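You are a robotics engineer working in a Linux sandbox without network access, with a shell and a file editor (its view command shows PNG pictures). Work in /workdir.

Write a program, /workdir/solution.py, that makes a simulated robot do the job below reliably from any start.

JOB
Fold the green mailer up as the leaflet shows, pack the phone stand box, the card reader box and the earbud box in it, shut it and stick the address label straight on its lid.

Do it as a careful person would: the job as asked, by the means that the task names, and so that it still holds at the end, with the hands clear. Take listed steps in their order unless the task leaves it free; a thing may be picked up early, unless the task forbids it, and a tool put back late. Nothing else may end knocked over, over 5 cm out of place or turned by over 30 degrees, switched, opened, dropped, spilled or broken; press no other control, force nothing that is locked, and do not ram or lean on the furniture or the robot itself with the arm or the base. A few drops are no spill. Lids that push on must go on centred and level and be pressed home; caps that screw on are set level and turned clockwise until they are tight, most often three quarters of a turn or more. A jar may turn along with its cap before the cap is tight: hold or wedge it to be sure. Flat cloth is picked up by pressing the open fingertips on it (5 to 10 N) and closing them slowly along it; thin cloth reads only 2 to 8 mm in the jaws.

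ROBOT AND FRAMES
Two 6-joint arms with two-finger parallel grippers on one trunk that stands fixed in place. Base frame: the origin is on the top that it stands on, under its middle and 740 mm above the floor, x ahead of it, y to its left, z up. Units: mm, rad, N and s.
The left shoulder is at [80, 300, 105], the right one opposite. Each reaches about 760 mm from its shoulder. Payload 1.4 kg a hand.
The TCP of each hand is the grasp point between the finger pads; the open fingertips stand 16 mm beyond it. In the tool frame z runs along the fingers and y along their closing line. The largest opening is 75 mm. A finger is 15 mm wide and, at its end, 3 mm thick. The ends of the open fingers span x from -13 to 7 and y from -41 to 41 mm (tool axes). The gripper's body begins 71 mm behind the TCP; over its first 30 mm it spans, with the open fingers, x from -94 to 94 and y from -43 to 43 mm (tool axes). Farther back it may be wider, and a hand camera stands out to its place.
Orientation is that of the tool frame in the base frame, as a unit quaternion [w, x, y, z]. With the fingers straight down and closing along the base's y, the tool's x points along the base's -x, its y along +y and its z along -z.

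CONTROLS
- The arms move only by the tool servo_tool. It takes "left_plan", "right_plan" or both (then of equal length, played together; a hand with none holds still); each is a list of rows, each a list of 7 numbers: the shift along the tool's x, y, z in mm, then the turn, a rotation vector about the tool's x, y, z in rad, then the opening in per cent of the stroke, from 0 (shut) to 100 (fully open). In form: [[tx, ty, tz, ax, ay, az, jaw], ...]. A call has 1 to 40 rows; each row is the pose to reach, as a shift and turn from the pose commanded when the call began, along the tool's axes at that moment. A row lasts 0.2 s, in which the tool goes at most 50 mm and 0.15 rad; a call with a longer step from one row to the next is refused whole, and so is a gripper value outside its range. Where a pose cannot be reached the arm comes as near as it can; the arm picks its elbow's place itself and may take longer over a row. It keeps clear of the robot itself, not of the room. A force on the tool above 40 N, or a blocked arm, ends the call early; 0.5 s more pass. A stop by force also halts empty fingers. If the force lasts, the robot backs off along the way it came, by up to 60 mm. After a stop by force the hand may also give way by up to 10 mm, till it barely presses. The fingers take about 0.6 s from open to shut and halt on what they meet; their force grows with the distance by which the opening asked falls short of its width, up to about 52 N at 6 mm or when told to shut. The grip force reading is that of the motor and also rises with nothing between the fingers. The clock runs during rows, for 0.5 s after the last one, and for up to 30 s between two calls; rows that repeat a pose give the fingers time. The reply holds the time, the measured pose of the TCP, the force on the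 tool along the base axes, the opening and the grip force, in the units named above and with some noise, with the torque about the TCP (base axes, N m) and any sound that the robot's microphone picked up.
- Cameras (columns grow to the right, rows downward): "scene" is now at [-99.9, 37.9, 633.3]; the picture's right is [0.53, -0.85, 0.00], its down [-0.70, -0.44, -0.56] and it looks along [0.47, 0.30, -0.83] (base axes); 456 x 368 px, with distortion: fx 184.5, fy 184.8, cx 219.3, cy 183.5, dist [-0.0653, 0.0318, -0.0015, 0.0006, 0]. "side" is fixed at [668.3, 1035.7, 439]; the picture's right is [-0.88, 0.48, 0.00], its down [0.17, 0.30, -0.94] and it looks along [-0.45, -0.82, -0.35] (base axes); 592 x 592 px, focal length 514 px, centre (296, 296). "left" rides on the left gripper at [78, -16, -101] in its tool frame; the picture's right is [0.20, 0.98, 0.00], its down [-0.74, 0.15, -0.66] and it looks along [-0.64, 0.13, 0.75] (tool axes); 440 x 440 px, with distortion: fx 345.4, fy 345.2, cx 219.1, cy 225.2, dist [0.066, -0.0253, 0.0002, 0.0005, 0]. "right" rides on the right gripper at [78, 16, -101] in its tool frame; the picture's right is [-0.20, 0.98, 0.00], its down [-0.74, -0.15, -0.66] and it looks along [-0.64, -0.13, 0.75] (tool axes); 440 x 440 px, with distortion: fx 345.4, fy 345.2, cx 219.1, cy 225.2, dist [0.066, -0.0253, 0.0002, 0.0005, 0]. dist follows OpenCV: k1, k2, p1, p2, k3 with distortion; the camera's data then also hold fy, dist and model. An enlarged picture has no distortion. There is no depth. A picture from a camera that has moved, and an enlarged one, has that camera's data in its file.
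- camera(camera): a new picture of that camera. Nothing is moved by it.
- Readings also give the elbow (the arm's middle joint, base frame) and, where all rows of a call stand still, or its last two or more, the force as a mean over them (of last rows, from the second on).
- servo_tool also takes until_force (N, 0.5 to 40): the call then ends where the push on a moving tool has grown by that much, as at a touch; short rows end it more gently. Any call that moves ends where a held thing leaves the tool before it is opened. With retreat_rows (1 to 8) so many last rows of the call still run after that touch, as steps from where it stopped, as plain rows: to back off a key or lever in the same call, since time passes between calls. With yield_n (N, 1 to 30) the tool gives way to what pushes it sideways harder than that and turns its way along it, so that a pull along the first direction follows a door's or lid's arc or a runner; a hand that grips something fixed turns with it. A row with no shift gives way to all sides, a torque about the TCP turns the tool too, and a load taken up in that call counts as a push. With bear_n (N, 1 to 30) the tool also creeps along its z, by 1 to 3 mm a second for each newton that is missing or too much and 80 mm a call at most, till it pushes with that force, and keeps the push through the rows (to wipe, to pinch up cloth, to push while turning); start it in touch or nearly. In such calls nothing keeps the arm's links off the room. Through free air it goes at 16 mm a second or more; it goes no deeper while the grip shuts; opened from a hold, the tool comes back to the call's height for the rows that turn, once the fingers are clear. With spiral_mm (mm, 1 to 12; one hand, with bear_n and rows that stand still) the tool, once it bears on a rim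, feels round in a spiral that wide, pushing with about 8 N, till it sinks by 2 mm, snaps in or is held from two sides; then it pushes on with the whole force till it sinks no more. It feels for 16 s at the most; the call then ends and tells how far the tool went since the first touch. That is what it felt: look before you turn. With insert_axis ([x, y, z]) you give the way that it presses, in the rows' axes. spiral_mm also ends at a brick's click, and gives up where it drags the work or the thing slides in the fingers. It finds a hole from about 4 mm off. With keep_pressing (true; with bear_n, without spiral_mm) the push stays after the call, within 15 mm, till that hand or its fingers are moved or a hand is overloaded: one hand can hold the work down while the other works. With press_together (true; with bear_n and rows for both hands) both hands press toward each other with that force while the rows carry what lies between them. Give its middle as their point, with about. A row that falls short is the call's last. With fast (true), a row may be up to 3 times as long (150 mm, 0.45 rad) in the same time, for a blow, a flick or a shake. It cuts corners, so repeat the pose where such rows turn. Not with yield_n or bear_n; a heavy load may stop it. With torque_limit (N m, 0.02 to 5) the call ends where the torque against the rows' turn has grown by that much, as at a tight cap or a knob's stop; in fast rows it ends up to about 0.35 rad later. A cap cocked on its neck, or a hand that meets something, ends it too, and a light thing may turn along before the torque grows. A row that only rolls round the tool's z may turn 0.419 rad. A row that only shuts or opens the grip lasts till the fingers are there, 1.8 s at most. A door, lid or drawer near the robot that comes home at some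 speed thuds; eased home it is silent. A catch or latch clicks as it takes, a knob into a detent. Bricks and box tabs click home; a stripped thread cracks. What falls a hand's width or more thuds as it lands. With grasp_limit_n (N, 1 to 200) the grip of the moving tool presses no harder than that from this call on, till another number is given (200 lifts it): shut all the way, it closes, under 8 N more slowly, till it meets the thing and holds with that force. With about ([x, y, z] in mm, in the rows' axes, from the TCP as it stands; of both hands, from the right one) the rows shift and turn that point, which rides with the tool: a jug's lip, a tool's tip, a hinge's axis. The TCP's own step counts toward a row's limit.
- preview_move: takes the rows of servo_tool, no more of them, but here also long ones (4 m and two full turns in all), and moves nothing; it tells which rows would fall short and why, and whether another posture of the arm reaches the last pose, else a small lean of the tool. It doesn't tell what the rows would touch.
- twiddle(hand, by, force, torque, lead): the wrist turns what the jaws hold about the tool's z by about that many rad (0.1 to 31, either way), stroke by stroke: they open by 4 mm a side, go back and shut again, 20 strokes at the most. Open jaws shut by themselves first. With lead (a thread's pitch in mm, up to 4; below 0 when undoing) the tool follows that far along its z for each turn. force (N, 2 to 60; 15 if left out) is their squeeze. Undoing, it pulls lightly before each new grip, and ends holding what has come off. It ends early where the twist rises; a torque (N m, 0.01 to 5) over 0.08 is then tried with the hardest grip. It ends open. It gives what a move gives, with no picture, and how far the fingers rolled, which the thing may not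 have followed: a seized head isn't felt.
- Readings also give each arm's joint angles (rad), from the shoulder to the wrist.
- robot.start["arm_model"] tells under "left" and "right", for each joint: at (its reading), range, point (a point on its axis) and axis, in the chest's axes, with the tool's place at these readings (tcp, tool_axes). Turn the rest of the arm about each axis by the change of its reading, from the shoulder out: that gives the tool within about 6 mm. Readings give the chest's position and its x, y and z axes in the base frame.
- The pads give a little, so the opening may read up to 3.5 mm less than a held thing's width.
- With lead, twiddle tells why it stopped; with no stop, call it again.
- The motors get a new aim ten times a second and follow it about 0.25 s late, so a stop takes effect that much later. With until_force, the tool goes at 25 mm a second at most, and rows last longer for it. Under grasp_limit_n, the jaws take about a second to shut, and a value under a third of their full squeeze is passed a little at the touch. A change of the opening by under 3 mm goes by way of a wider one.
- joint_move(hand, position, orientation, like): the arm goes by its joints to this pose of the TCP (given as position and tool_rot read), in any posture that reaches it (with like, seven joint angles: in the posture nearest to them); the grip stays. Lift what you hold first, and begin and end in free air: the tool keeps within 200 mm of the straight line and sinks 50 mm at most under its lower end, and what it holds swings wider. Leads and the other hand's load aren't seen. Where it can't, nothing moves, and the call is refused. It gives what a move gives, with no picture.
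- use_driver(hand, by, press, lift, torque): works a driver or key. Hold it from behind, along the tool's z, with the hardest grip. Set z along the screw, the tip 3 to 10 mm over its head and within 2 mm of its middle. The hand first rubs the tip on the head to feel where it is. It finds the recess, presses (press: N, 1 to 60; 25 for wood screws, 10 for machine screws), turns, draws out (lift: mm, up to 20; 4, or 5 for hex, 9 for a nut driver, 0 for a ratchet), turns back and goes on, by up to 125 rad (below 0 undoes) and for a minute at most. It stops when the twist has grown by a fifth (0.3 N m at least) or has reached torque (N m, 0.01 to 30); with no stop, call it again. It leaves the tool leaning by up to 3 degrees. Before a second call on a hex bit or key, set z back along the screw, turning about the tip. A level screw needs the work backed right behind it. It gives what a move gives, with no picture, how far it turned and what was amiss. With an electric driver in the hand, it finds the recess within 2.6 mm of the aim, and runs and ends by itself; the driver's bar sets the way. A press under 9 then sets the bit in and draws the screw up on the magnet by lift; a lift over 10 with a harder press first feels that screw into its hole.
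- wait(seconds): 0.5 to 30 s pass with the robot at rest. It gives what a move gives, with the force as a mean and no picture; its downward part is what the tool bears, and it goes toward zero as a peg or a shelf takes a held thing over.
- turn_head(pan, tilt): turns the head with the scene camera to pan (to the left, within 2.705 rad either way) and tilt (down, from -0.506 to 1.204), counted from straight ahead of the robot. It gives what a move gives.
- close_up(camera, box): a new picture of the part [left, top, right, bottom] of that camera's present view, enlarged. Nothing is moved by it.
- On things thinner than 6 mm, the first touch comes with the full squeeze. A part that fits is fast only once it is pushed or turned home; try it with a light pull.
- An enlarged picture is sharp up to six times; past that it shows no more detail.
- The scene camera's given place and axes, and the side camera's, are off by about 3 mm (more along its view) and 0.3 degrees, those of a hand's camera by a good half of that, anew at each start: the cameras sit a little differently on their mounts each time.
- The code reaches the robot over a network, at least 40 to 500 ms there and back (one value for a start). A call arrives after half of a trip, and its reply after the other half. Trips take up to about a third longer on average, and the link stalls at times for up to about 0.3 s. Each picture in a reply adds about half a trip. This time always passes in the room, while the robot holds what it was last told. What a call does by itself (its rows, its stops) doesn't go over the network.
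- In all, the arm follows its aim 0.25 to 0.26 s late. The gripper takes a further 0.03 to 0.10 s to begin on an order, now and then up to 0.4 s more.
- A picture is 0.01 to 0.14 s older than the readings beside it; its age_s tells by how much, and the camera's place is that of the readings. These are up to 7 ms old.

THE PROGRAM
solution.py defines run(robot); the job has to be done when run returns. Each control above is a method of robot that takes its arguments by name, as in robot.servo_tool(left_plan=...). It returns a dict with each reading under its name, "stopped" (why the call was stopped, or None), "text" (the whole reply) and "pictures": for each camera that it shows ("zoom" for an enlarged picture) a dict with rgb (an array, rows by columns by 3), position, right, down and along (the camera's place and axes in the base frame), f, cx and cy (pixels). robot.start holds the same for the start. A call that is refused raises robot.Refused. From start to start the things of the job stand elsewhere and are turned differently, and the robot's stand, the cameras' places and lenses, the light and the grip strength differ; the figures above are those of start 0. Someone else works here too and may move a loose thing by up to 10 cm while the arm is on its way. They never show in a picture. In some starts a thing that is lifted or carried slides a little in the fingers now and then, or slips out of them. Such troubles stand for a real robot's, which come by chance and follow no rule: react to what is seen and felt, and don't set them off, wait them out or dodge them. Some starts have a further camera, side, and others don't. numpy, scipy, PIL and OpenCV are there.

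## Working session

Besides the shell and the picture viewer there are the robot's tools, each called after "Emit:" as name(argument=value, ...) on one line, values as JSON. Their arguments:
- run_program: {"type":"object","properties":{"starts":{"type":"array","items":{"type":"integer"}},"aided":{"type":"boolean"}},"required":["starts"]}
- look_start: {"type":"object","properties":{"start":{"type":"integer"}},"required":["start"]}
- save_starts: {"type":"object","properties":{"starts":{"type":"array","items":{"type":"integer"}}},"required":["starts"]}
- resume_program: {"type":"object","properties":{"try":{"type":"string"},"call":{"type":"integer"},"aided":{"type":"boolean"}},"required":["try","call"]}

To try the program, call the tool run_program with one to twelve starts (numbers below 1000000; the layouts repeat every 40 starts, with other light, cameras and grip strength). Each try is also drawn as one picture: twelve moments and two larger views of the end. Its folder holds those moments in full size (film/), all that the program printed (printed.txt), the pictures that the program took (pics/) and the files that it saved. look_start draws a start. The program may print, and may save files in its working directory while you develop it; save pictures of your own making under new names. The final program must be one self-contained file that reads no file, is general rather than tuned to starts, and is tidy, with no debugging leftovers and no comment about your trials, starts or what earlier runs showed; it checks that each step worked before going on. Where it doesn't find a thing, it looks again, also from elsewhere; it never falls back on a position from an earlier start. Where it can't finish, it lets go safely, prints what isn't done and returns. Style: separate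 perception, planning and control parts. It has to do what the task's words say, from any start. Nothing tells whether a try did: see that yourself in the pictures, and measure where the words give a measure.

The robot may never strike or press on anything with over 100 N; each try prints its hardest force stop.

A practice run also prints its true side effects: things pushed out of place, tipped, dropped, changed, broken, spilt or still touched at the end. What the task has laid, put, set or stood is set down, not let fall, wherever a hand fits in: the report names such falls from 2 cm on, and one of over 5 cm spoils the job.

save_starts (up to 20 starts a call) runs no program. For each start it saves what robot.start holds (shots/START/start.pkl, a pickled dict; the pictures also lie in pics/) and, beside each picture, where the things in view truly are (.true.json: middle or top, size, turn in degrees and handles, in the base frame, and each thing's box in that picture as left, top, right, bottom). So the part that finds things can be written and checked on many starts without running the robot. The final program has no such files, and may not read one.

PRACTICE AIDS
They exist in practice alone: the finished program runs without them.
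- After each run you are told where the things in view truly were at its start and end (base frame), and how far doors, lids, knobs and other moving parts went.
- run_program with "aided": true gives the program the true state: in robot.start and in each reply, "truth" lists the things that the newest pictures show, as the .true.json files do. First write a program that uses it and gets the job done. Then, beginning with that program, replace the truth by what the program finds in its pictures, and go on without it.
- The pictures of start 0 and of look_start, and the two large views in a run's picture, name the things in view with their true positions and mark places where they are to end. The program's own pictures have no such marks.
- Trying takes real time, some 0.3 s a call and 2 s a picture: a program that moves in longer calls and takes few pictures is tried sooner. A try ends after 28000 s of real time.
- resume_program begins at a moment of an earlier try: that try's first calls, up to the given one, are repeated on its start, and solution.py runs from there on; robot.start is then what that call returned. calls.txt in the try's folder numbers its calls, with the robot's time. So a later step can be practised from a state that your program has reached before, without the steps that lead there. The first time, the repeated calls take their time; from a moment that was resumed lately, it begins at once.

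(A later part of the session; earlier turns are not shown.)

```bash
cd /workdir; cat dev/p6_work.py
```

```text
# ----------------------------------------------------------------------------
# Control, part 2: carrying out plans
# ----------------------------------------------------------------------------

SQUEEZE = 13


class Hands:
    """Takes the hands through free air and along the stations of a plan."""

    def __init__(self, arms, eyes):
        self.arms, self.eyes = arms, eyes
        self.room = Room({hand: arms[hand].kin for hand in HANDS}, np.eye(4), {})
        self.angles = {}
        self.rng = np.random.default_rng(0)
        self.holder = self.carrier = None

    def refresh(self):
        self.room.place, self.room.things, self.angles = self.eyes.place, self.eyes.solids(), self.eyes.angles

    def expect(self, *args, **more):
        self.eyes.expect(*args, **more)
        self.refresh()

    def glance(self, hand):
        """Lines a hand up with the mailer by its own camera."""
        was = self.room.place
        self.eyes.track(self.eyes.hand_view(hand))
        self.refresh()
        distance, turn = gap(was, self.room.place)
        if distance + 150 * turn > 25:
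            raise Trouble("the mailer has moved")

    def balls(self, hand):
        arm = self.arms[hand]
        return coarse(arm_balls(arm.kin, arm.true_q, arm.opening))

    def check(self, why):
        if why:
            raise Trouble(why)

    def way(self, hand, start, goal, openings, solids, balls, load=None):
        """Rows that lead through free air from some true joint angles to others, or None."""
        kin = self.arms[hand].kin
        way = route(kin, start, goal, openings, solids, balls, self.rng, load)
        return way and [(stop - kin.departure(stop - kin.errors[:6]), np.zeros(6), jaw if load is None else 0) for stop, jaw in way]

    def travel(self, *orders):
        """Takes the first of some orders for which the ways are free; each is a list of hand, true joint angles and opening."""
        solids = self.room.solids(self.angles)
        for legs in orders:
            now, ways = {hand: (self.arms[hand].true_q, self.arms[hand].opening) for hand in HANDS}, []
            for hand, q, opening in legs:
                balls = coarse(arm_balls(self.arms[other(hand)].kin, *now[other(hand)]))
                ways.append({hand: self.way(hand, now[hand][0], q, (now[hand][1], opening), solids, [balls])})
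                now[hand] = q, opening
                if not ways[-1][hand]:
                    break
            else:
                for way in ways:
                    self.check(self.arms.play(way, grasp_limit_n=200))
                return
        raise Trouble("there is no free way for the hands")

    def leg(self, hand, station):
        return hand, self.arms[hand].kin.solve(self.room.place @ station.pose)[0], station.opening

    def legs_aside(self, hand, balls):
        """The leg that takes a hand clear of some balls, if it is not."""
        arm = self.arms[hand]
        if clearance(arm_balls(arm.kin, arm.true_q[None], arm.opening), {}, balls, ("table",))[0] > 20:
            return []
        q = np.column_stack([*grid(np.linspace(-1.6, 0.6, 12), (-0.2, 0.1, 0.4), (0.9, 1.3), (0.6, 1.1), [np.pi / 2], [0.0])])
        free = clearance(arm_balls(arm.kin, q, arm.opening), self.room.solids(self.angles), [*balls, self.balls(other(hand))])
        return [(hand, q[np.argmin(np.abs(q - arm.true_q) @ [3, 1, 1, 1, 1, 1] - free)], arm.jaw)]

    def make_way(self, hand, balls):
        self.travel(self.legs_aside(hand, balls))

    def passage(self, leg):
        """The balls that an arm passes through on the straight way to a leg's end, with room to spare."""
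        arm = self.arms[leg[0]]
        return coarse(arm_balls(arm.kin, np.linspace(arm.true_q, leg[1], 6), arm.opening)) + [0, 0, 0, 15]

    def prepare(self, plan):
        """Brings the hands to the start of a plan, the holder pressing."""
        work, idle = self.leg(plan.hand, plan.stations[0]), other(plan.hand)
        if plan.holder:
            hold = self.leg(idle, plan.holder[-1])
            self.travel(self.legs_aside(plan.hand, [self.passage(hold)]) + [hold, work], self.legs_aside(idle, [self.passage(work)]) + [work, hold])
            self.glance(idle)
            self.hold(idle, plan.holder)
        else:
            self.travel(self.legs_aside(idle, [self.passage(work), self.room.sweep(plan.hand, plan.stations)]) + [work])

    def goal(self, station, force=NO_FORCE, opening=None):
        return Goal(self.room.place_at(station) @ station.pose, station.opening if opening is None else opening, force, station.spot)

    def hold(self, hand, stations):
        """Presses the mailer down."""
        self.press(hand, self.room.place @ stations[-2].pose, PRESS)
        self.holder = hand

    def let_go(self):
        hand, self.holder = self.holder, None
        if hand:
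            self.arms.move({hand: [Goal(force=-EZ * PRESS / 3), Goal(shift(14 * EZ) @ self.arms[hand].aim)]})

    def come_free(self):
        """After trouble: lets go of the mailer where it is and draws the hands back along their fingers."""
        self.let_go()
        hand, self.carrier = self.carrier, None
        if hand:
            self.arms.move({hand: [Goal(opening=45)]}, hold=3, grasp_limit_n=200)
        for hand in HANDS:
            arm = self.arms[hand]
            if arm.tip[2] < 75:
                self.arms.move({hand: [Goal(shift(-60 * arm.aim[:3, 2]) @ arm.aim)]}, step=12)

    def step(self, hand, goals, **options):
        """Moves the working hand; the holding hand leans against its push."""
        paths = {hand: goals}
        if self.holder:
            paths[self.holder] = [Goal(force=-EZ * PRESS - 0.5 * goal.force * [1, 1, 0]) for goal in goals]
        self.check(self.arms.move(paths, **options))

    def follow(self, hand, stations, effort=0.0):
        """Goes along stations, pushing as hard as it takes where they say so. Returns that force and what it lacks, mm."""
        arm, lag = self.arms[hand], 0.0
        for station in stations:
            if station.push is None:
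                effort = 0.0
                self.step(hand, [self.goal(station)], step=12 if station.touch and station.tag != "near" else 25)
                if station.tag == "near":
                    self.glance(hand)
                    self.step(hand, [self.goal(station)])
                    self.arms.settle([hand])
                self.trace(hand, station, effort, 0)
                continue
            push, effort = self.room.place[:3, :3] @ station.push, max(effort, 3.0 * bool(station.grip and station.push[2] > 0.2))
            for _ in range(4 if station is stations[-1] else 2):
                goal = self.goal(station, effort * push)
                self.step(hand, [goal], step=10)
                lag = (apply(goal.pose, station.spot) - apply(arm.pose, station.spot)) @ push
                self.trace(hand, station, effort, lag)
                if abs(lag) > 1:
                    effort = np.clip(effort + 0.9 * lag / max(push @ arm.softness(station.spot) @ push, 0.8), 0, 18)
                if abs(lag) < (1.5 if station is stations[-1] else 6):
                    break
        return effort, lag

    def trace(self, hand, station, effort, lag):
        pass

    def press(self, hand, T, force, spot=(1, 0, TIP)):
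        """Sets the tool down at about a pose and presses there. Gives the pose at the height that it was found."""
        self.step(hand, [Goal(shift(4 * EZ) @ T), Goal(shift(-5 * EZ) @ T)], step=4, hold=1)
        height = (apply(self.arms[hand].pose, spot) - apply(T, spot))[2]
        self.trace(hand, Station(T[None], 0, {}, spot=spot, tag="feel"), force, height)
        T = shift(height * EZ) @ T
        self.step(hand, [Goal(T, force=-force * t * EZ, spot=spot) for t in (0.6, 1)])
        return T

    def transfer(self, plan, name):
        """Carries a box from where the hand's camera finds it."""
        hand, arm, was = plan.hand, self.arms[plan.hand], self.room.things[name]
        above, take, lifted, over, near, put, off = plan.stations
        place = self.room.place
        self.prepare(plan)
        found = self.eyes.find_box(self.eyes.hand_view(hand), name)
        self.refresh()
        box = self.room.things[name]
        distance, turn = gap(was.pose, box.pose)
        if not found or distance + 60 * turn > 30:
            raise Trouble(f"the {name} is not where it was")
        source = box.pose @ inv(was.pose) @ place
        held, solids = inv(source @ take.pose), self.room.solids(self.angles)
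        del solids[name]
        ends = arm.kin.solve(np.array([source @ lifted.pose, place @ over.pose]))[0]
        way = self.way(hand, *ends, [box.size[1]] * 2, solids, [self.balls(other(hand))], apply(held, box.corners))
        if not way:
            raise Trouble(f"there is no free way for the {name}")
        self.step(hand, [Goal(shift(22 * EZ) @ source @ take.pose)])
        self.arms.settle([hand], tolerance=2)
        self.step(hand, [Goal(source @ take.pose)], step=12)
        self.step(hand, [Goal(opening=0)], hold=2, grasp_limit_n=35)
        if abs(arm.opening - box.size[1]) > 5:
            self.step(hand, [Goal(opening=take.opening), Goal(source @ above.pose)], grasp_limit_n=200)
            raise Trouble(f"the {name} was missed")
        self.step(hand, [Goal(source @ lifted.pose)])
        if self.arms.play({hand: way}) and abs(arm.opening - box.size[1]) > 5:
            raise Trouble(f"the {name} slipped from the hand")
        self.arms.move({hand: [Goal(place @ over.pose), Goal(place @ near.pose)]}, step=20)
        self.arms.settle([hand])
        self.arms.move({hand: [Goal(place @ put.pose)]}, step=10)
        self.step(hand, [Goal(opening=put.opening)], hold=1, grasp_limit_n=200)
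        self.step(hand, [Goal(place @ off.pose)], step=15)
        T = place @ put.pose @ held @ box.pose
        self.eyes.belief.put(name, [*T[:2, 3], yaw_of(T)], [4, 4, 0.08])
        found = self.eyes.find_box(self.eyes.hand_view(hand), name) or self.eyes.find_box(self.eyes.whole_view(), name)
        self.refresh()
        if not found:
            raise Trouble(f"the {name} was lost on the way")

    def take_wall(self, plan):
        """Grips the front wall, which stands it upright."""
        hand, (above, astride, grip) = plan.hand, plan.stations[:3]
        self.prepare(Plan(0, hand, plan.stations))
        self.glance(hand)
        self.follow(hand, [astride])
        self.carrier = hand
        self.step(hand, [self.goal(grip, opening=8), self.goal(grip, opening=0)], step=2, hold=3, grasp_limit_n=200)
        self.trace(hand, grip, 0, 0)
        if not 0.8 < self.arms[hand].opening < 8:
            raise Trouble("the front wall was not gripped")

    def free_wall(self, plan, grip, off, above):
        self.step(plan.hand, [self.goal(grip, opening=8), self.goal(off)], step=2)
        self.step(plan.hand, [self.goal(above)])
        self.carrier = None

    def carry(self, hand, stations):
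        self.step(hand, [self.goal(s, opening=0) for s in stations], step=14, turn=0.06)
        self.trace(hand, stations[-1], 0, 0)

    def slide(self, plan):
        """Moves the mailer by its front wall."""
        self.take_wall(plan)
        self.carry(plan.hand, plan.stations[3:-2])
        self.arms.settle([plan.hand], tolerance=2)
        self.free_wall(plan, *plan.stations[-3:])
        self.expect(place=plan.stations[-1].place, slip=4)

    def bend_front(self, plan, seconds):
        """Folds the front wall far over in the fingers and holds it so, that it may stay upright."""
        self.take_wall(plan)
        over, hand = plan.stations[3:-2], plan.hand
        self.carry(hand, over[:-1])
        self.arms.settle([hand], tries=2)
        self.arms.wait(seconds)
        self.trace(hand, over[-2], 0, 0)
        self.carry(hand, over[-2::-1] + over[-1:])
        self.free_wall(plan, *plan.stations[-3:])
        self.expect({"front": 90, "front ear+": -18, "front ear-": -18}, 8, slip=4)

    def crease_back(self, plan, seconds):
        """Lifts the floor by the front wall while the other hand pins the back wall to the table."""
        hand, place = plan.hand, self.room.place
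        self.take_wall(plan)
        self.room.place, self.angles = place, plan.stations[2].angles
        self.travel([self.leg(other(hand), plan.holder[-1])])
        self.hold(other(hand), plan.holder)
        up, down = ([s for s in plan.stations if s.tag == tag] for tag in ("up", "down"))
        self.carry(hand, up)
        self.arms.wait(seconds)
        self.trace(hand, up[-1], 0, 0)
        self.carry(hand, down[:1])
        self.let_go()
        self.room.place, self.angles = down[0].place, down[0].angles
        self.make_way(other(hand), [self.room.sweep(hand, down), *[card_balls(s.place, s.angles) for s in down]])
        self.room.place = place
        self.carry(hand, down[1:])
        self.free_wall(plan, *plan.stations[-3:])
        self.expect({"back": down[0].angles["back"]}, 10, slip=6)

    def pinch(self, plan, name, wanted):
        """Pinches a flap up, again and again till it should rest at the angle wanted."""
        hand, arm = plan.hand, self.arms[plan.hand]
        self.prepare(plan)
        _, near, _, down, *lift = plan.stations
        self.follow(hand, [near])
        first, length = -1 if lift[-1].pose[2, 1] > 0 else 1, FLAPS[name][0]
        axis, most = self.room.place[:3, :3] @ PANELS[name].axis, np.degrees(gap(down.pose, lift[-1].pose)[1])
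        T, corners = self.room.place @ down.pose, tip_corners(down.opening, first)
        inner = corners[apply(T, corners)[:, 2] < apply(T, corners)[:, 2].min() + 1].mean(0)
        middle = inner * [1, 0, 1]
        seated = self.press(hand, turn_about(apply(T, inner), -axis * CARD / down.opening) @ T, PRESS, middle)
        seated = turn_about(apply(seated, middle), axis * (rotvec(arm.pose[:3, :3] @ seated[:3, :3].T) @ axis)) @ seated
        rest, held = self.angles.get(name, 0) + self.angles.get("top" + name[-1], 0), True
        pivot = by_crease = apply(seated, inner)

        def rolled(angle, width, opening=None, share=1.0, press=PRESS):
            """The hand rolled about the inner fingertip, which bears that share more of the push than the outer one."""
            spot = inner + first * (width - down.opening) / 2 * EY
            T = turn_about(pivot, axis * np.radians(angle)) @ seated
            return Goal(shift(pivot - apply(T, spot)) @ T, opening, -press * EZ, middle + (spot - middle) * share)

        def holds(goals, squeeze, **options):
            why = self.arms.move({hand: goals}, turn=0.1, grasp_limit_n=squeeze, **options)
            if why: print("   ", why[:90])
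            self.trace(hand, down, 0, np.degrees(rotvec(arm.pose[:3, :3] @ seated[:3, :3].T) @ axis))
            return not why and arm.opening > (42 if rest < 10 else 8)

        for _ in range(4):
            reach, flat, roll = length * np.cos(np.radians(rest)), rest < 10, 3
            held = holds([rolled(3 * t, reach + 3, 0, t) for t in [0, 0, 0, *np.linspace(0, 1, 28 if flat else 6)]], 7)
            if held and flat:
                held = holds([rolled(a, arm.opening, share=t) for a, t in ((1.5, 0.5), (0, 0), (-1, -0.3))], 7, hold=3)
                pivot = pivot * EZ + apply(arm.pose, inner + first * (arm.opening + 2 - down.opening) / 2 * EY) * [1, 1, 0]
                held = held and holds([rolled(a, arm.opening + 2, share=t) for a, t in ((-1, -0.3), (-1, -0.3), (0, 0.3), (1, 1))], SQUEEZE)
            if held:
                roll = most
                held = holds([rolled(a, arm.opening + 2) for a in np.linspace(4, most, 13)], SQUEEZE if flat else 11, hold=6)
            if held:
                rest = max(rest, rest_after(most - 10 + np.degrees(np.arccos(min((arm.opening + 5.5) / length, 1)))))
            self.arms.move({hand: [rolled(roll, FULL, FULL, press=PRESS / 2), rolled(3, FULL, press=0)]}, step=6, turn=0.1, grasp_limit_n=200)
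            if not held or rest >= wanted:
                break
            pivot = by_crease - 2 * self.room.place[:3, :3] @ outward(name)
            self.step(hand, [Goal(shift(5 * EZ) @ arm.aim), Goal(shift(5 * EZ) @ rolled(3, FULL).pose), rolled(0, FULL, share=0, press=0)])
        self.step(hand, [Goal(shift(-65 * arm.aim[:3, 2]) @ arm.aim)], step=12)
        self.expect({name: rest}, 8 if held else 30, slip=4)

    def fold(self, plan, seconds, name, rest):
        """Pushes a panel along a plan, holds it there for a while, and eases it back to where it rests."""
        self.prepare(plan)
        effort, lag = self.follow(plan.hand, plan.stations[1:])
        if seconds:
            self.arms.wait(seconds)
        self.trace(plan.hand, plan.stations[-1], effort, lag)
        pushes = [s for s in plan.stations if s.push is not None][::-1]
        last = next((s for s in pushes if s.angles[name] < rest - 5), pushes[-1])
        back = pushes[1:pushes.index(last) + 1]
        R = self.room.place[:3, :3]
        goals = [self.goal(s, R @ s.push * effort * 0.7 * max(0, s.angles[name] - rest) / (pushes[0].angles[name] - rest)) for s in back]
        self.step(plan.hand, goals + [Goal(shift(-8 * R @ last.push) @ self.room.place @ last.pose)], step=14)
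        self.let_go()
        self.expect({name: rest}, 8, slip=4)

    def bend_tuck(self, plan):
        """Creases the tuck flap and the lid, bearing down along the lid so that the box stays put."""
        hand, (above, astride, grip, *led, loose, off) = plan.hand, plan.stations
        self.prepare(plan)
        self.glance(hand)
        self.follow(hand, [astride])
        self.carrier = hand
        self.step(hand, [self.goal(grip, opening=8), self.goal(grip, opening=0)], hold=3, grasp_limit_n=200)
        if not 0.8 < self.arms[hand].opening < 8:
            raise Trouble("the tuck flap was not gripped")
        for station in led:
            along = self.room.place[:3, :3] @ panel_poses(np.eye(4), station.angles)["lid"][:3, 0]
            self.step(hand, [self.goal(station, along * {"bend": 8, "swing": 4, "back": 0}[station.tag], 0)], step=12, turn=0.09)
            self.trace(hand, station, 0, 0)
        self.step(hand, [self.goal(loose)], hold=1)
        self.step(hand, [self.goal(off)])
        self.carrier = None
        self.expect({name: off.angles[name] for name in ("lid", "tuck")}, 8, slip=6)

    def tuck_in(self, plan, seconds):
        """Shuts the lid with the tuck flap inside the front wall, and holds it shut for a while."""
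        hand, (near, *led, shut, off) = plan.hand, plan.stations
        self.prepare(plan)
        self.follow(hand, [near])
        for station in led:
            self.step(hand, [self.goal(station)], step=8, turn=0.08)
            self.trace(hand, station, 0, 0)
        self.step(hand, [self.goal(shut), self.goal(shut, -10 * EZ)], step=6, hold=2)
        self.arms.wait(seconds)
        self.trace(hand, shut, 0, 0)
        self.step(hand, [self.goal(shut), self.goal(off)], step=8)
        self.expect({"lid": 90, "tuck": 90, "wing+": 92, "wing-": 92}, 5, slip=6)

    def carry_label(self, plan):
        """Peels the label off, lays it on the lid, and draws the finger from under it while the other hand holds it down."""
        hand, arm, was = plan.hand, self.arms[plan.hand], self.room.things["label"]
        above, take, peeling, peeled, over, *laying, loose, drawn, off = plan.stations
        self.prepare(Plan(0, hand, plan.stations))
        found = self.eyes.find_box(self.eyes.whole_view(), "label")
        self.refresh()
        distance, turn = gap(was.pose, self.room.things["label"].pose)
        if not found or distance + 60 * turn > 20:
            raise Trouble("the label is not where it was")
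        source = self.room.things["label"].pose @ inv(was.pose) @ self.room.place
        self.step(hand, [Goal(source @ above.pose)])
        self.arms.settle([hand])
        self.step(hand, [Goal(source @ take.pose)], step=10)
        self.trace(hand, take, 0, 0)
        self.step(hand, [Goal(opening=0)], hold=3, grasp_limit_n=200)
        self.trace(hand, take, 0, 0)
        self.step(hand, [Goal(source @ peeling.pose)], step=5)
        self.trace(hand, peeling, 0, 0)
        self.step(hand, [Goal(source @ peeled.pose)], step=8)
        self.trace(hand, peeled, 0, 0)
        q = self.leg(hand, over)[1]
        del self.room.things["label"]
        self.travel([(hand, q, 0.0)])
        self.trace(hand, over, 0, 0)
        for station in laying:
            self.step(hand, [self.goal(station)], step=6)
            self.trace(hand, station, 0, 0)
        if plan.holder:
            self.travel([self.leg(other(hand), plan.holder[-1])])
            self.hold(other(hand), plan.holder)
        for station in (loose, drawn, off):
            self.step(hand, [self.goal(station)], step=5)
            self.trace(hand, station, 0, 0)
        self.let_go()

    def roll(self, plan, tag):
        """Rolls an inner wall over and squeezes it against the outer one till its tabs are home."""
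        hand, (*rolling, squeeze, loose, off) = plan.hand, plan.stations
        self.prepare(plan)
        self.follow(hand, rolling)
        self.step(hand, [self.goal(squeeze), Goal(opening=0)], step=4, hold=3, grasp_limit_n=200)
        self.trace(hand, squeeze, 0, 0)
        self.step(hand, [self.goal(loose)], hold=1)
        self.trace(hand, loose, 0, 0)
        self.step(hand, [self.goal(off)])
        self.let_go()
        self.expect(side_at(self.angles, tag, 90, 180), 8, slip=4)
```

```bash
cd /workdir; cat dev/p8_job.py; cat dev/e_full.py; cat dev/x.py
```

```text
# ----------------------------------------------------------------------------
# The job, step by step
# ----------------------------------------------------------------------------

class Job(Hands):

    def __init__(self, robot):
        arms = Arms(robot)
        super().__init__(arms, Eyes(arms))

    def attempt(self, step, *args, tries=4):
        """Runs a step; after trouble it frees the hands, looks again and starts the step anew."""
        for left in range(tries)[::-1]:
            try:
                return step(*args)
            except Trouble as trouble:
                print(f"{step.__name__}: {trouble}")
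                self.come_free()
                self.room.caution += 8 * ("robot's body" in str(trouble))
                if not left:
                    raise
                self.look_round()

    def look(self, *hands):
        """Looks at the mailer from the head and from some hands."""
        for hand in hands:
            self.eyes.track(self.eyes.hand_view(hand))
        self.eyes.track(self.eyes.head_view(apply(self.eyes.place, (-50, 0, 40)), 230))
        self.refresh()

    def look_round(self):
        self.look()
        view = self.eyes.whole_view()
        self.eyes.ground.add(view)
        for name in ("label", *ITEMS):
            self.eyes.find_box(view, name)
        self.refresh()

    def survey(self):
        """Finds the things, and learns how each arm errs by looking at the blank from several postures."""
        eyes, view = self.eyes, self.eyes.scene_view(self.eyes.head)
        if not eyes.find_blank(view):
            raise Trouble("the mailer was not found")
        for name in ("label", *ITEMS):
            eyes.find_box(view, name)
        self.refresh()
        aims = apply(self.room.place, [(x, y, 0) for x in (-90, 0, 80) for y in (-130, 0, 130)])
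        for hand in sorted(HANDS, key=lambda h: np.linalg.norm(self.arms[h].tip - aims[4])):
            arm, used = self.arms[hand], []
            self.make_way(other(hand), [np.array([[*aims[4][:2], z, 200] for z in (100, 300)])])
            for _ in range(8):
                q = lookouts(self.room, {}, hand, arm.mount, aims, (260, 380), self.rng, [self.balls(other(hand))])
                fresh = np.min([np.minimum(np.linalg.norm(q - each, axis=1), 1.3) for each in used], 0) if used else 0
                self.travel([(hand, q[np.argmax(fresh - 0.3 * np.linalg.norm(q - arm.true_q, axis=1))], FULL)])
                if eyes.fit(eyes.hand_view(hand), "mailer", (12, 7, 4, 2.5, 2), rough=len(used) < 3):
                    used.append(arm.true_q)
                self.refresh()
                if len(used) == 5:
                    break
            else:
                raise Trouble(f"the {hand} arm could not be calibrated")
        for point in ((200, -500), (-350, -300), (-350, 300), (200, 500), self.room.place[:2, 3]):
            view = eyes.turn_head(point)
            eyes.ground.add(view)
            for name in ("label", *ITEMS):
                if name not in eyes.belief:
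                    eyes.find_box(view, name)
        self.room.table, self.room.fixtures = eyes.ground.outline(), eyes.ground.fixtures()
        self.refresh()

    def park(self, name, places):
        """Moves a box out of the way of the blank at some places, if it is in it."""
        box = self.room.things[name]
        if distance_to_blank(box.corners[:, :2], places).min() < 70:
            plan = plan_transfer(self.room, self.angles, name, parking(self.room, self.eyes.ground, name, places))
            if plan:
                self.transfer(plan, name)

    def planned(self, plan):
        if plan is None:
            raise Trouble("no way to do it was found")
        return plan

    def arranged(self, places, planner, *args):
        """A plan for a move. Where it cannot be done as the mailer lies, that is first moved to one of some places."""
        places = list(places)
        plan = planner(self.room, self.angles, *args)
        while plan is None and places:
            place = places.pop(0)
            if self.room.card_clearance(place, self.angles) > 5 and planner(self.room.at(place), self.angles, *args):
                self.move_mailer(place, 10)
                plan = planner(self.room, self.angles, *args)
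        return self.planned(plan)

    def lift(self, name, wanted):
        """Pinches a flap up till it rests at an angle."""
        plan = self.arranged(FLAT_PLACES * (name != "front"), plan_pinch, name)
        self.pinch(plan, name, wanted)
        self.look(plan.hand)
        if self.angles[name] + self.angles.get("top" + name[-1], 0) < wanted - 6:
            raise Trouble(f"the {name} flap did not stay up")

    def move_mailer(self, goal, tolerance=30):
        for _ in range(5):
            distance, turn = gap(self.room.place, goal)
            if distance + 150 * turn < tolerance:
                return
            plan = self.planned(plan_slide(self.room, self.angles, goal))
            self.slide(plan)
            self.look(plan.hand)
        raise Trouble("the mailer did not follow")

    def stand_front(self):
        plan = self.arranged(FLAT_PLACES, plan_bend_front)
        self.bend_front(plan, 15)
        self.look(plan.hand)

    def lift_back(self):
        plan = self.arranged(FLAT_PLACES, plan_crease_back)
        self.crease_back(plan, 14)
        self.look(plan.hand)

    def stand_back(self):
        plan = self.arranged(BACK_PLACES, plan_fold_back)
        self.fold(plan, 15, "back", 90)
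        self.look(plan.hand)

    def turn_ear(self, name):
        plan = self.arranged(FLAT_PLACES, plan_ear, name)
        self.fold(plan, 10, name, 85)
        self.look(plan.hand)

    def curl(self, tag):
        plan = self.arranged(SIDE_PLACES[tag], plan_curl, tag)
        self.fold(plan, 3, "outer" + tag, 45)
        self.look(plan.hand)

    def lock_side(self, tag):
        plan = self.arranged(SIDE_PLACES[tag], plan_roll, tag)
        self.roll(plan, tag)
        self.look(plan.hand)

    def turn_wing(self, name):
        plan = self.arranged(WING_PLACES[name[-1]], plan_wing, name)
        self.fold(plan, 18, name, 95)
        self.look(plan.hand)

    def pack(self, name, height):
        """Puts a box in the middle of the mailer, on what lies there."""
        def plan_pack(room, angles):
            return plan_transfer(room, angles, name, [room.place @ flat_pose(-3, 0, np.pi / 2, height)], 45.0)
        self.transfer(self.arranged(LID_PLACES, plan_pack), name)

    def crease_lid(self):
        plan = self.arranged(LID_PLACES, plan_bend_tuck)
        self.bend_tuck(plan)
        self.look(plan.hand)

    def shut_lid(self):
        plan = self.planned(plan_tuck_in(self.room, self.angles))
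        self.tuck_in(plan, 15)
        self.look(plan.hand)

    def stick_label(self):
        self.carry_label(self.planned(plan_label(self.room, self.angles, flat_pose(*self.eyes.belief["label"]))))
def main(robot):
    c=X.get(robot,1); W=FLAT_PLACES[0]
    c.do('survey',c.survey)
    for n in ITEMS:
        if n in c.room.things: c.do('park '+n[:4],c.park,n,[blend(c.room.place,W,t) for t in (0,.5,1)]+places((310,0,-10),(310,0,20),(310,0,45)))
    c.do('pf',c.lift,'front',45,tries=4)
    c.do('slide',c.move_mailer,W,15)
    for t in '-+': c.do('pi'+t,c.lift,'inner'+t,20,tries=3)
    c.do('bend',c.stand_front)
    c.do('crease',c.lift_back)
    c.do('back',c.stand_back)
    for n in ('front ear-','back ear-','front ear+','back ear+'): c.do(n,c.turn_ear,n)
    for t in '-+':
        c.do('turn'+t,c.move_mailer,SIDE_PLACES[t][0],20)
        c.do('curl'+t,c.curl,t); c.do('roll'+t,c.lock_side,t,tries=1)

# ---- dev experiment helper (aided)
import os
TN={'front':'front wall','back':'back wall','lid':'lid','tuck':'tuck flap'}
for t_,s_ in (('+','right'),('-','left')):
    for a_,b_ in (('front ear','front ear'),('back ear','back ear'),('outer','outer wall'),('top','wall top'),('inner','inner wall'),('wing','lid wing')): TN[a_+t_]=s_+' '+b_
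class Proxy:
    def __init__(s,robot): s.r=robot; s.n=0; s.start=robot.start; s.Refused=robot.Refused; s.tr={}; s.last=[]; s.t=0; s.note(robot.start)
    def note(s,r):
        T=r.get('truth') or []; s.truth=T; s.t=r.get('time_s',s.t)
        for t in T: s.tr[t['name'].replace('green mailer ','')]=t
        s.last=[t['name'].replace('green mailer ','') for t in T]
        for l in r.get('text','').splitlines():
            if 'heard' in l or 'sound' in l.lower(): print('  SOUND',l[:100])
    def __getattr__(s,k):
        def f(**a): s.n+=1; r=getattr(s.r,k)(**a); s.note(r); return r
        return f
def ang(a): return ' '.join('%s=%.0f'%(k.replace('ront ear','e').replace('ack ear','e'),v) for k,v in a.items() if abs(v)>1.5)
class XE(Eyes):
    TRUE=True; LOG=False
    def truth_angles(s): R=s.robot; return {n:R.tr[t]['now'] for n,t in TN.items() if t in R.last}
    def track(s,view):
        R=s.robot; ta=s.truth_angles(); before=copy.deepcopy(s.belief)
        if s.TRUE: s.expect(ta,0.7)
        ok=Eyes.track(s,view); z,n,met=s.belief.last
        o=''
        if 'green mailer' in R.last:
            m=R.tr['green mailer']; o='err %s %.1f'%(np.round(s.place[:2,3]-m['centre'][:2]).astype(int),wrap(np.degrees(yaw_of(s.place))-m['yaw'],90))
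        if s.LOG or not ok: print('   see',view.source,ok,'%d/%d'%(met.sum(),len(met)),o)
        s.k=getattr(s,'k',0)+1; v=copy.copy(view); v.eye=None; v.known={}; v.smooth=v.shares=None
        dump((v,before['mailer'],before.spread('mailer'),s.belief['mailer'],ta,ok,R.truth),'v%03d.pkl'%s.k)
        return ok
class X(Job):
    @staticmethod
    def get(robot,verbose=1):
        P=Proxy(robot)
        if 'arm_model' in robot.start and robot.start.get('time_s',0)<2:
            c=X.__new__(X); A=Arms(P); Hands.__init__(c,A,XE(A)); c.done=[]; c.n=0; c.side=View(robot.start['pictures']['side']) if 'side' in robot.start['pictures'] else None
        else:
            t0=robot.start['time_s']; print('t0',t0)
            for f in sorted(glob.glob('/workdir/runs/*/ck_*.pkl'),key=lambda f:(abs(float(f.split('_')[-1][:-4])-t0)//3,-int(f.split('/')[3][:3])))[:12]:
                c,P.n,P.tr=undump(f); e=max(np.abs(c.arms[h].q-np.array(robot.start[h+'_joint angles'])[JOINTS]).max() for h in HANDS)
                if e<.02: break
            else: raise Exception('no checkpoint')
            print('resumed',f)
        if 'TW' in globals():
            M=TW.body('floor'); c.eyes.belief.put('mailer',np.r_[M[:2,3],yaw_of(M),np.zeros(len(CARD_SHAPE.creases))],np.full(3+len(CARD_SHAPE.creases),.01)); c.expect(TW.angles(),.7)
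            for h in HANDS: c.eyes.belief.put(h,0*Kinematics.SPREAD,Kinematics.SPREAD*.01)
            for n in TW.loose:
                if n in ITEMS: B=TW.body(n); c.eyes.belief.put(n,[*B[:2,3],yaw_of(B)],[1,1,.01])
            c.eyes.recall(c.eyes.belief); c.refresh(); X.look_round=X.look; c.first=os.environ['FROM']; c.side=None
        c.robot=c.arms.robot=c.eyes.robot=P; c.verbose=verbose; c.room.__dict__.setdefault('caution',0); return c
    def do(s,tag,f,*a,tries=2):
        if getattr(s,'first',None) in (tag,None): s.first=None
        if tag in s.done or s.first: return
        t=time.time(); s.attempt(f,*a,tries=tries); s.done.append(tag); s.obs(tag); P=s.robot; s.arms.wait(0.5)
        s.robot=s.arms.robot=s.eyes.robot=None
        dump((s,P.n,P.tr),'ck_%s_%.1f.pkl'%(tag.replace(' ','_'),P.t)); s.robot=s.arms.robot=s.eyes.robot=P
        M=s.room.place; print('DONE',tag,'call',P.n,'t=%.0f'%P.t,np.round(M[:2,3]),'%.0f'%np.degrees(yaw_of(M)),ang(s.angles))
    def look(s,*h):
        Job.look(s,*h)
        if s.eyes.TRUE and s.side and len(s.eyes.truth_angles())<14:
            s.snap(apply(s.room.place,(-30,0,40)),170,'side'); s.expect(s.eyes.truth_angles(),0.7)
    def way(s,hand,start,goal,openings,solids,balls,load=None):
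        w=Job.way(s,hand,start,goal,openings,solids,balls,load)
        if not w:
            kin=s.arms[hand].kin; f=lambda q,o:'%.0f/%.0f'%(clearance(arm_balls(kin,q[None],o),solids,balls)[0],own_clearance(kin,arm_balls(kin,q[None],o))[0])
            print('   noway',hand,np.round(np.degrees(start)),f(start,openings[0]),np.round(np.degrees(goal)),f(goal,openings[1]))
            s.nw=getattr(s,'nw',0)+1; dump((hand,kin,start,goal,openings,solids,balls,load),'noway%d.pkl'%s.nw)
        return w
    def obs(s,tag): pass
    def snap(s,P,half=100,tag=''):
        if s.side is None: return
        c=s.side; uv=c.project(np.array(P,float)); k=c.f[0]*half/apply(inv(c.pose),P)[2]
        try: r=s.arms.take(s.robot.close_up(camera='side',box=[int(uv[0]-k),int(uv[1]-k),int(uv[0]+k),int(uv[1]+k)]))
        except s.robot.Refused: return
        s.save(r['pictures']['zoom'],tag)
    def cam(s,cam,tag=''): s.save(s.arms.take(s.robot.camera(camera=cam))['pictures'][cam],tag)
    def save(s,p,tag):
        s.n+=1; cv2.imwrite('s%02d_%s.png'%(s.n,tag.replace(' ','_')),(255*(p['rgb'][:,:,::-1]/255.)**0.7).astype(np.uint8))
    def trace(s,h,st,effort,lag):
        if not s.verbose: return
        if st.tag=='feel': print('  feel %.1f'%lag); return
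        if s.verbose==2 and st.tag=='down': s.snap(s.arms[h].tip,55,'down')
        A=s.arms; R=s.robot; a=A[h]; B=inv(s.room.place); now={n:R.tr[t]['now'] for n,t in TN.items() if t in R.last and (abs(R.tr[t]['now']-s.angles.get(n,0))>2.5 or abs(st.angles.get(n,0)-s.angles.get(n,0))>2.5)}
        m=R.tr.get('green mailer'); err=apply(B@a.pose,st.spot)-apply(st.pose,st.spot)
        print(' ',st.tag or '',np.round(apply(B@a.pose,st.spot)).astype(int),'e',np.round(err).astype(int),'f%.0f l%.1f'%(effort,lag),'w%.1f g%.0f'%(a.opening,a.grip),np.round(B[:3,:3]@a.force).astype(int),'M%s y%.0f t%.0f'%(np.round(apply(B,m['centre'])[:2]).astype(int),wrap(m['yaw']-np.degrees(yaw_of(s.room.place)),90),m.get('tilt',0)) if 'green mailer' in R.last else '',ang(now))
    def planned(s,plan):
        plan=Job.planned(s,plan)
        f=lambda T:'b%.0f d%.0f'%(bearing_of(T[:3,2]),np.degrees(np.arcsin(-T[2,2])))
        if s.verbose: print('PLAN',plan.hand,'%.1f'%plan.cost,f(plan.stations[0].pose),'->',f(plan.stations[-1].pose),'hold '+str(np.round(apply(plan.holder[-2].pose,(0,0,TIP))[:2]))+f(plan.holder[-2].pose) if plan.holder else '')
        return plan

import sys,traceback
def run(robot):
    out=sys.stdout; sys.stdout=open('log.txt','w',1)
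    try: main(robot)
    except Exception as e: traceback.print_exc(limit=-3,file=sys.stdout); print(repr(e)[:100],file=out)
    finally: sys.stdout=out
```

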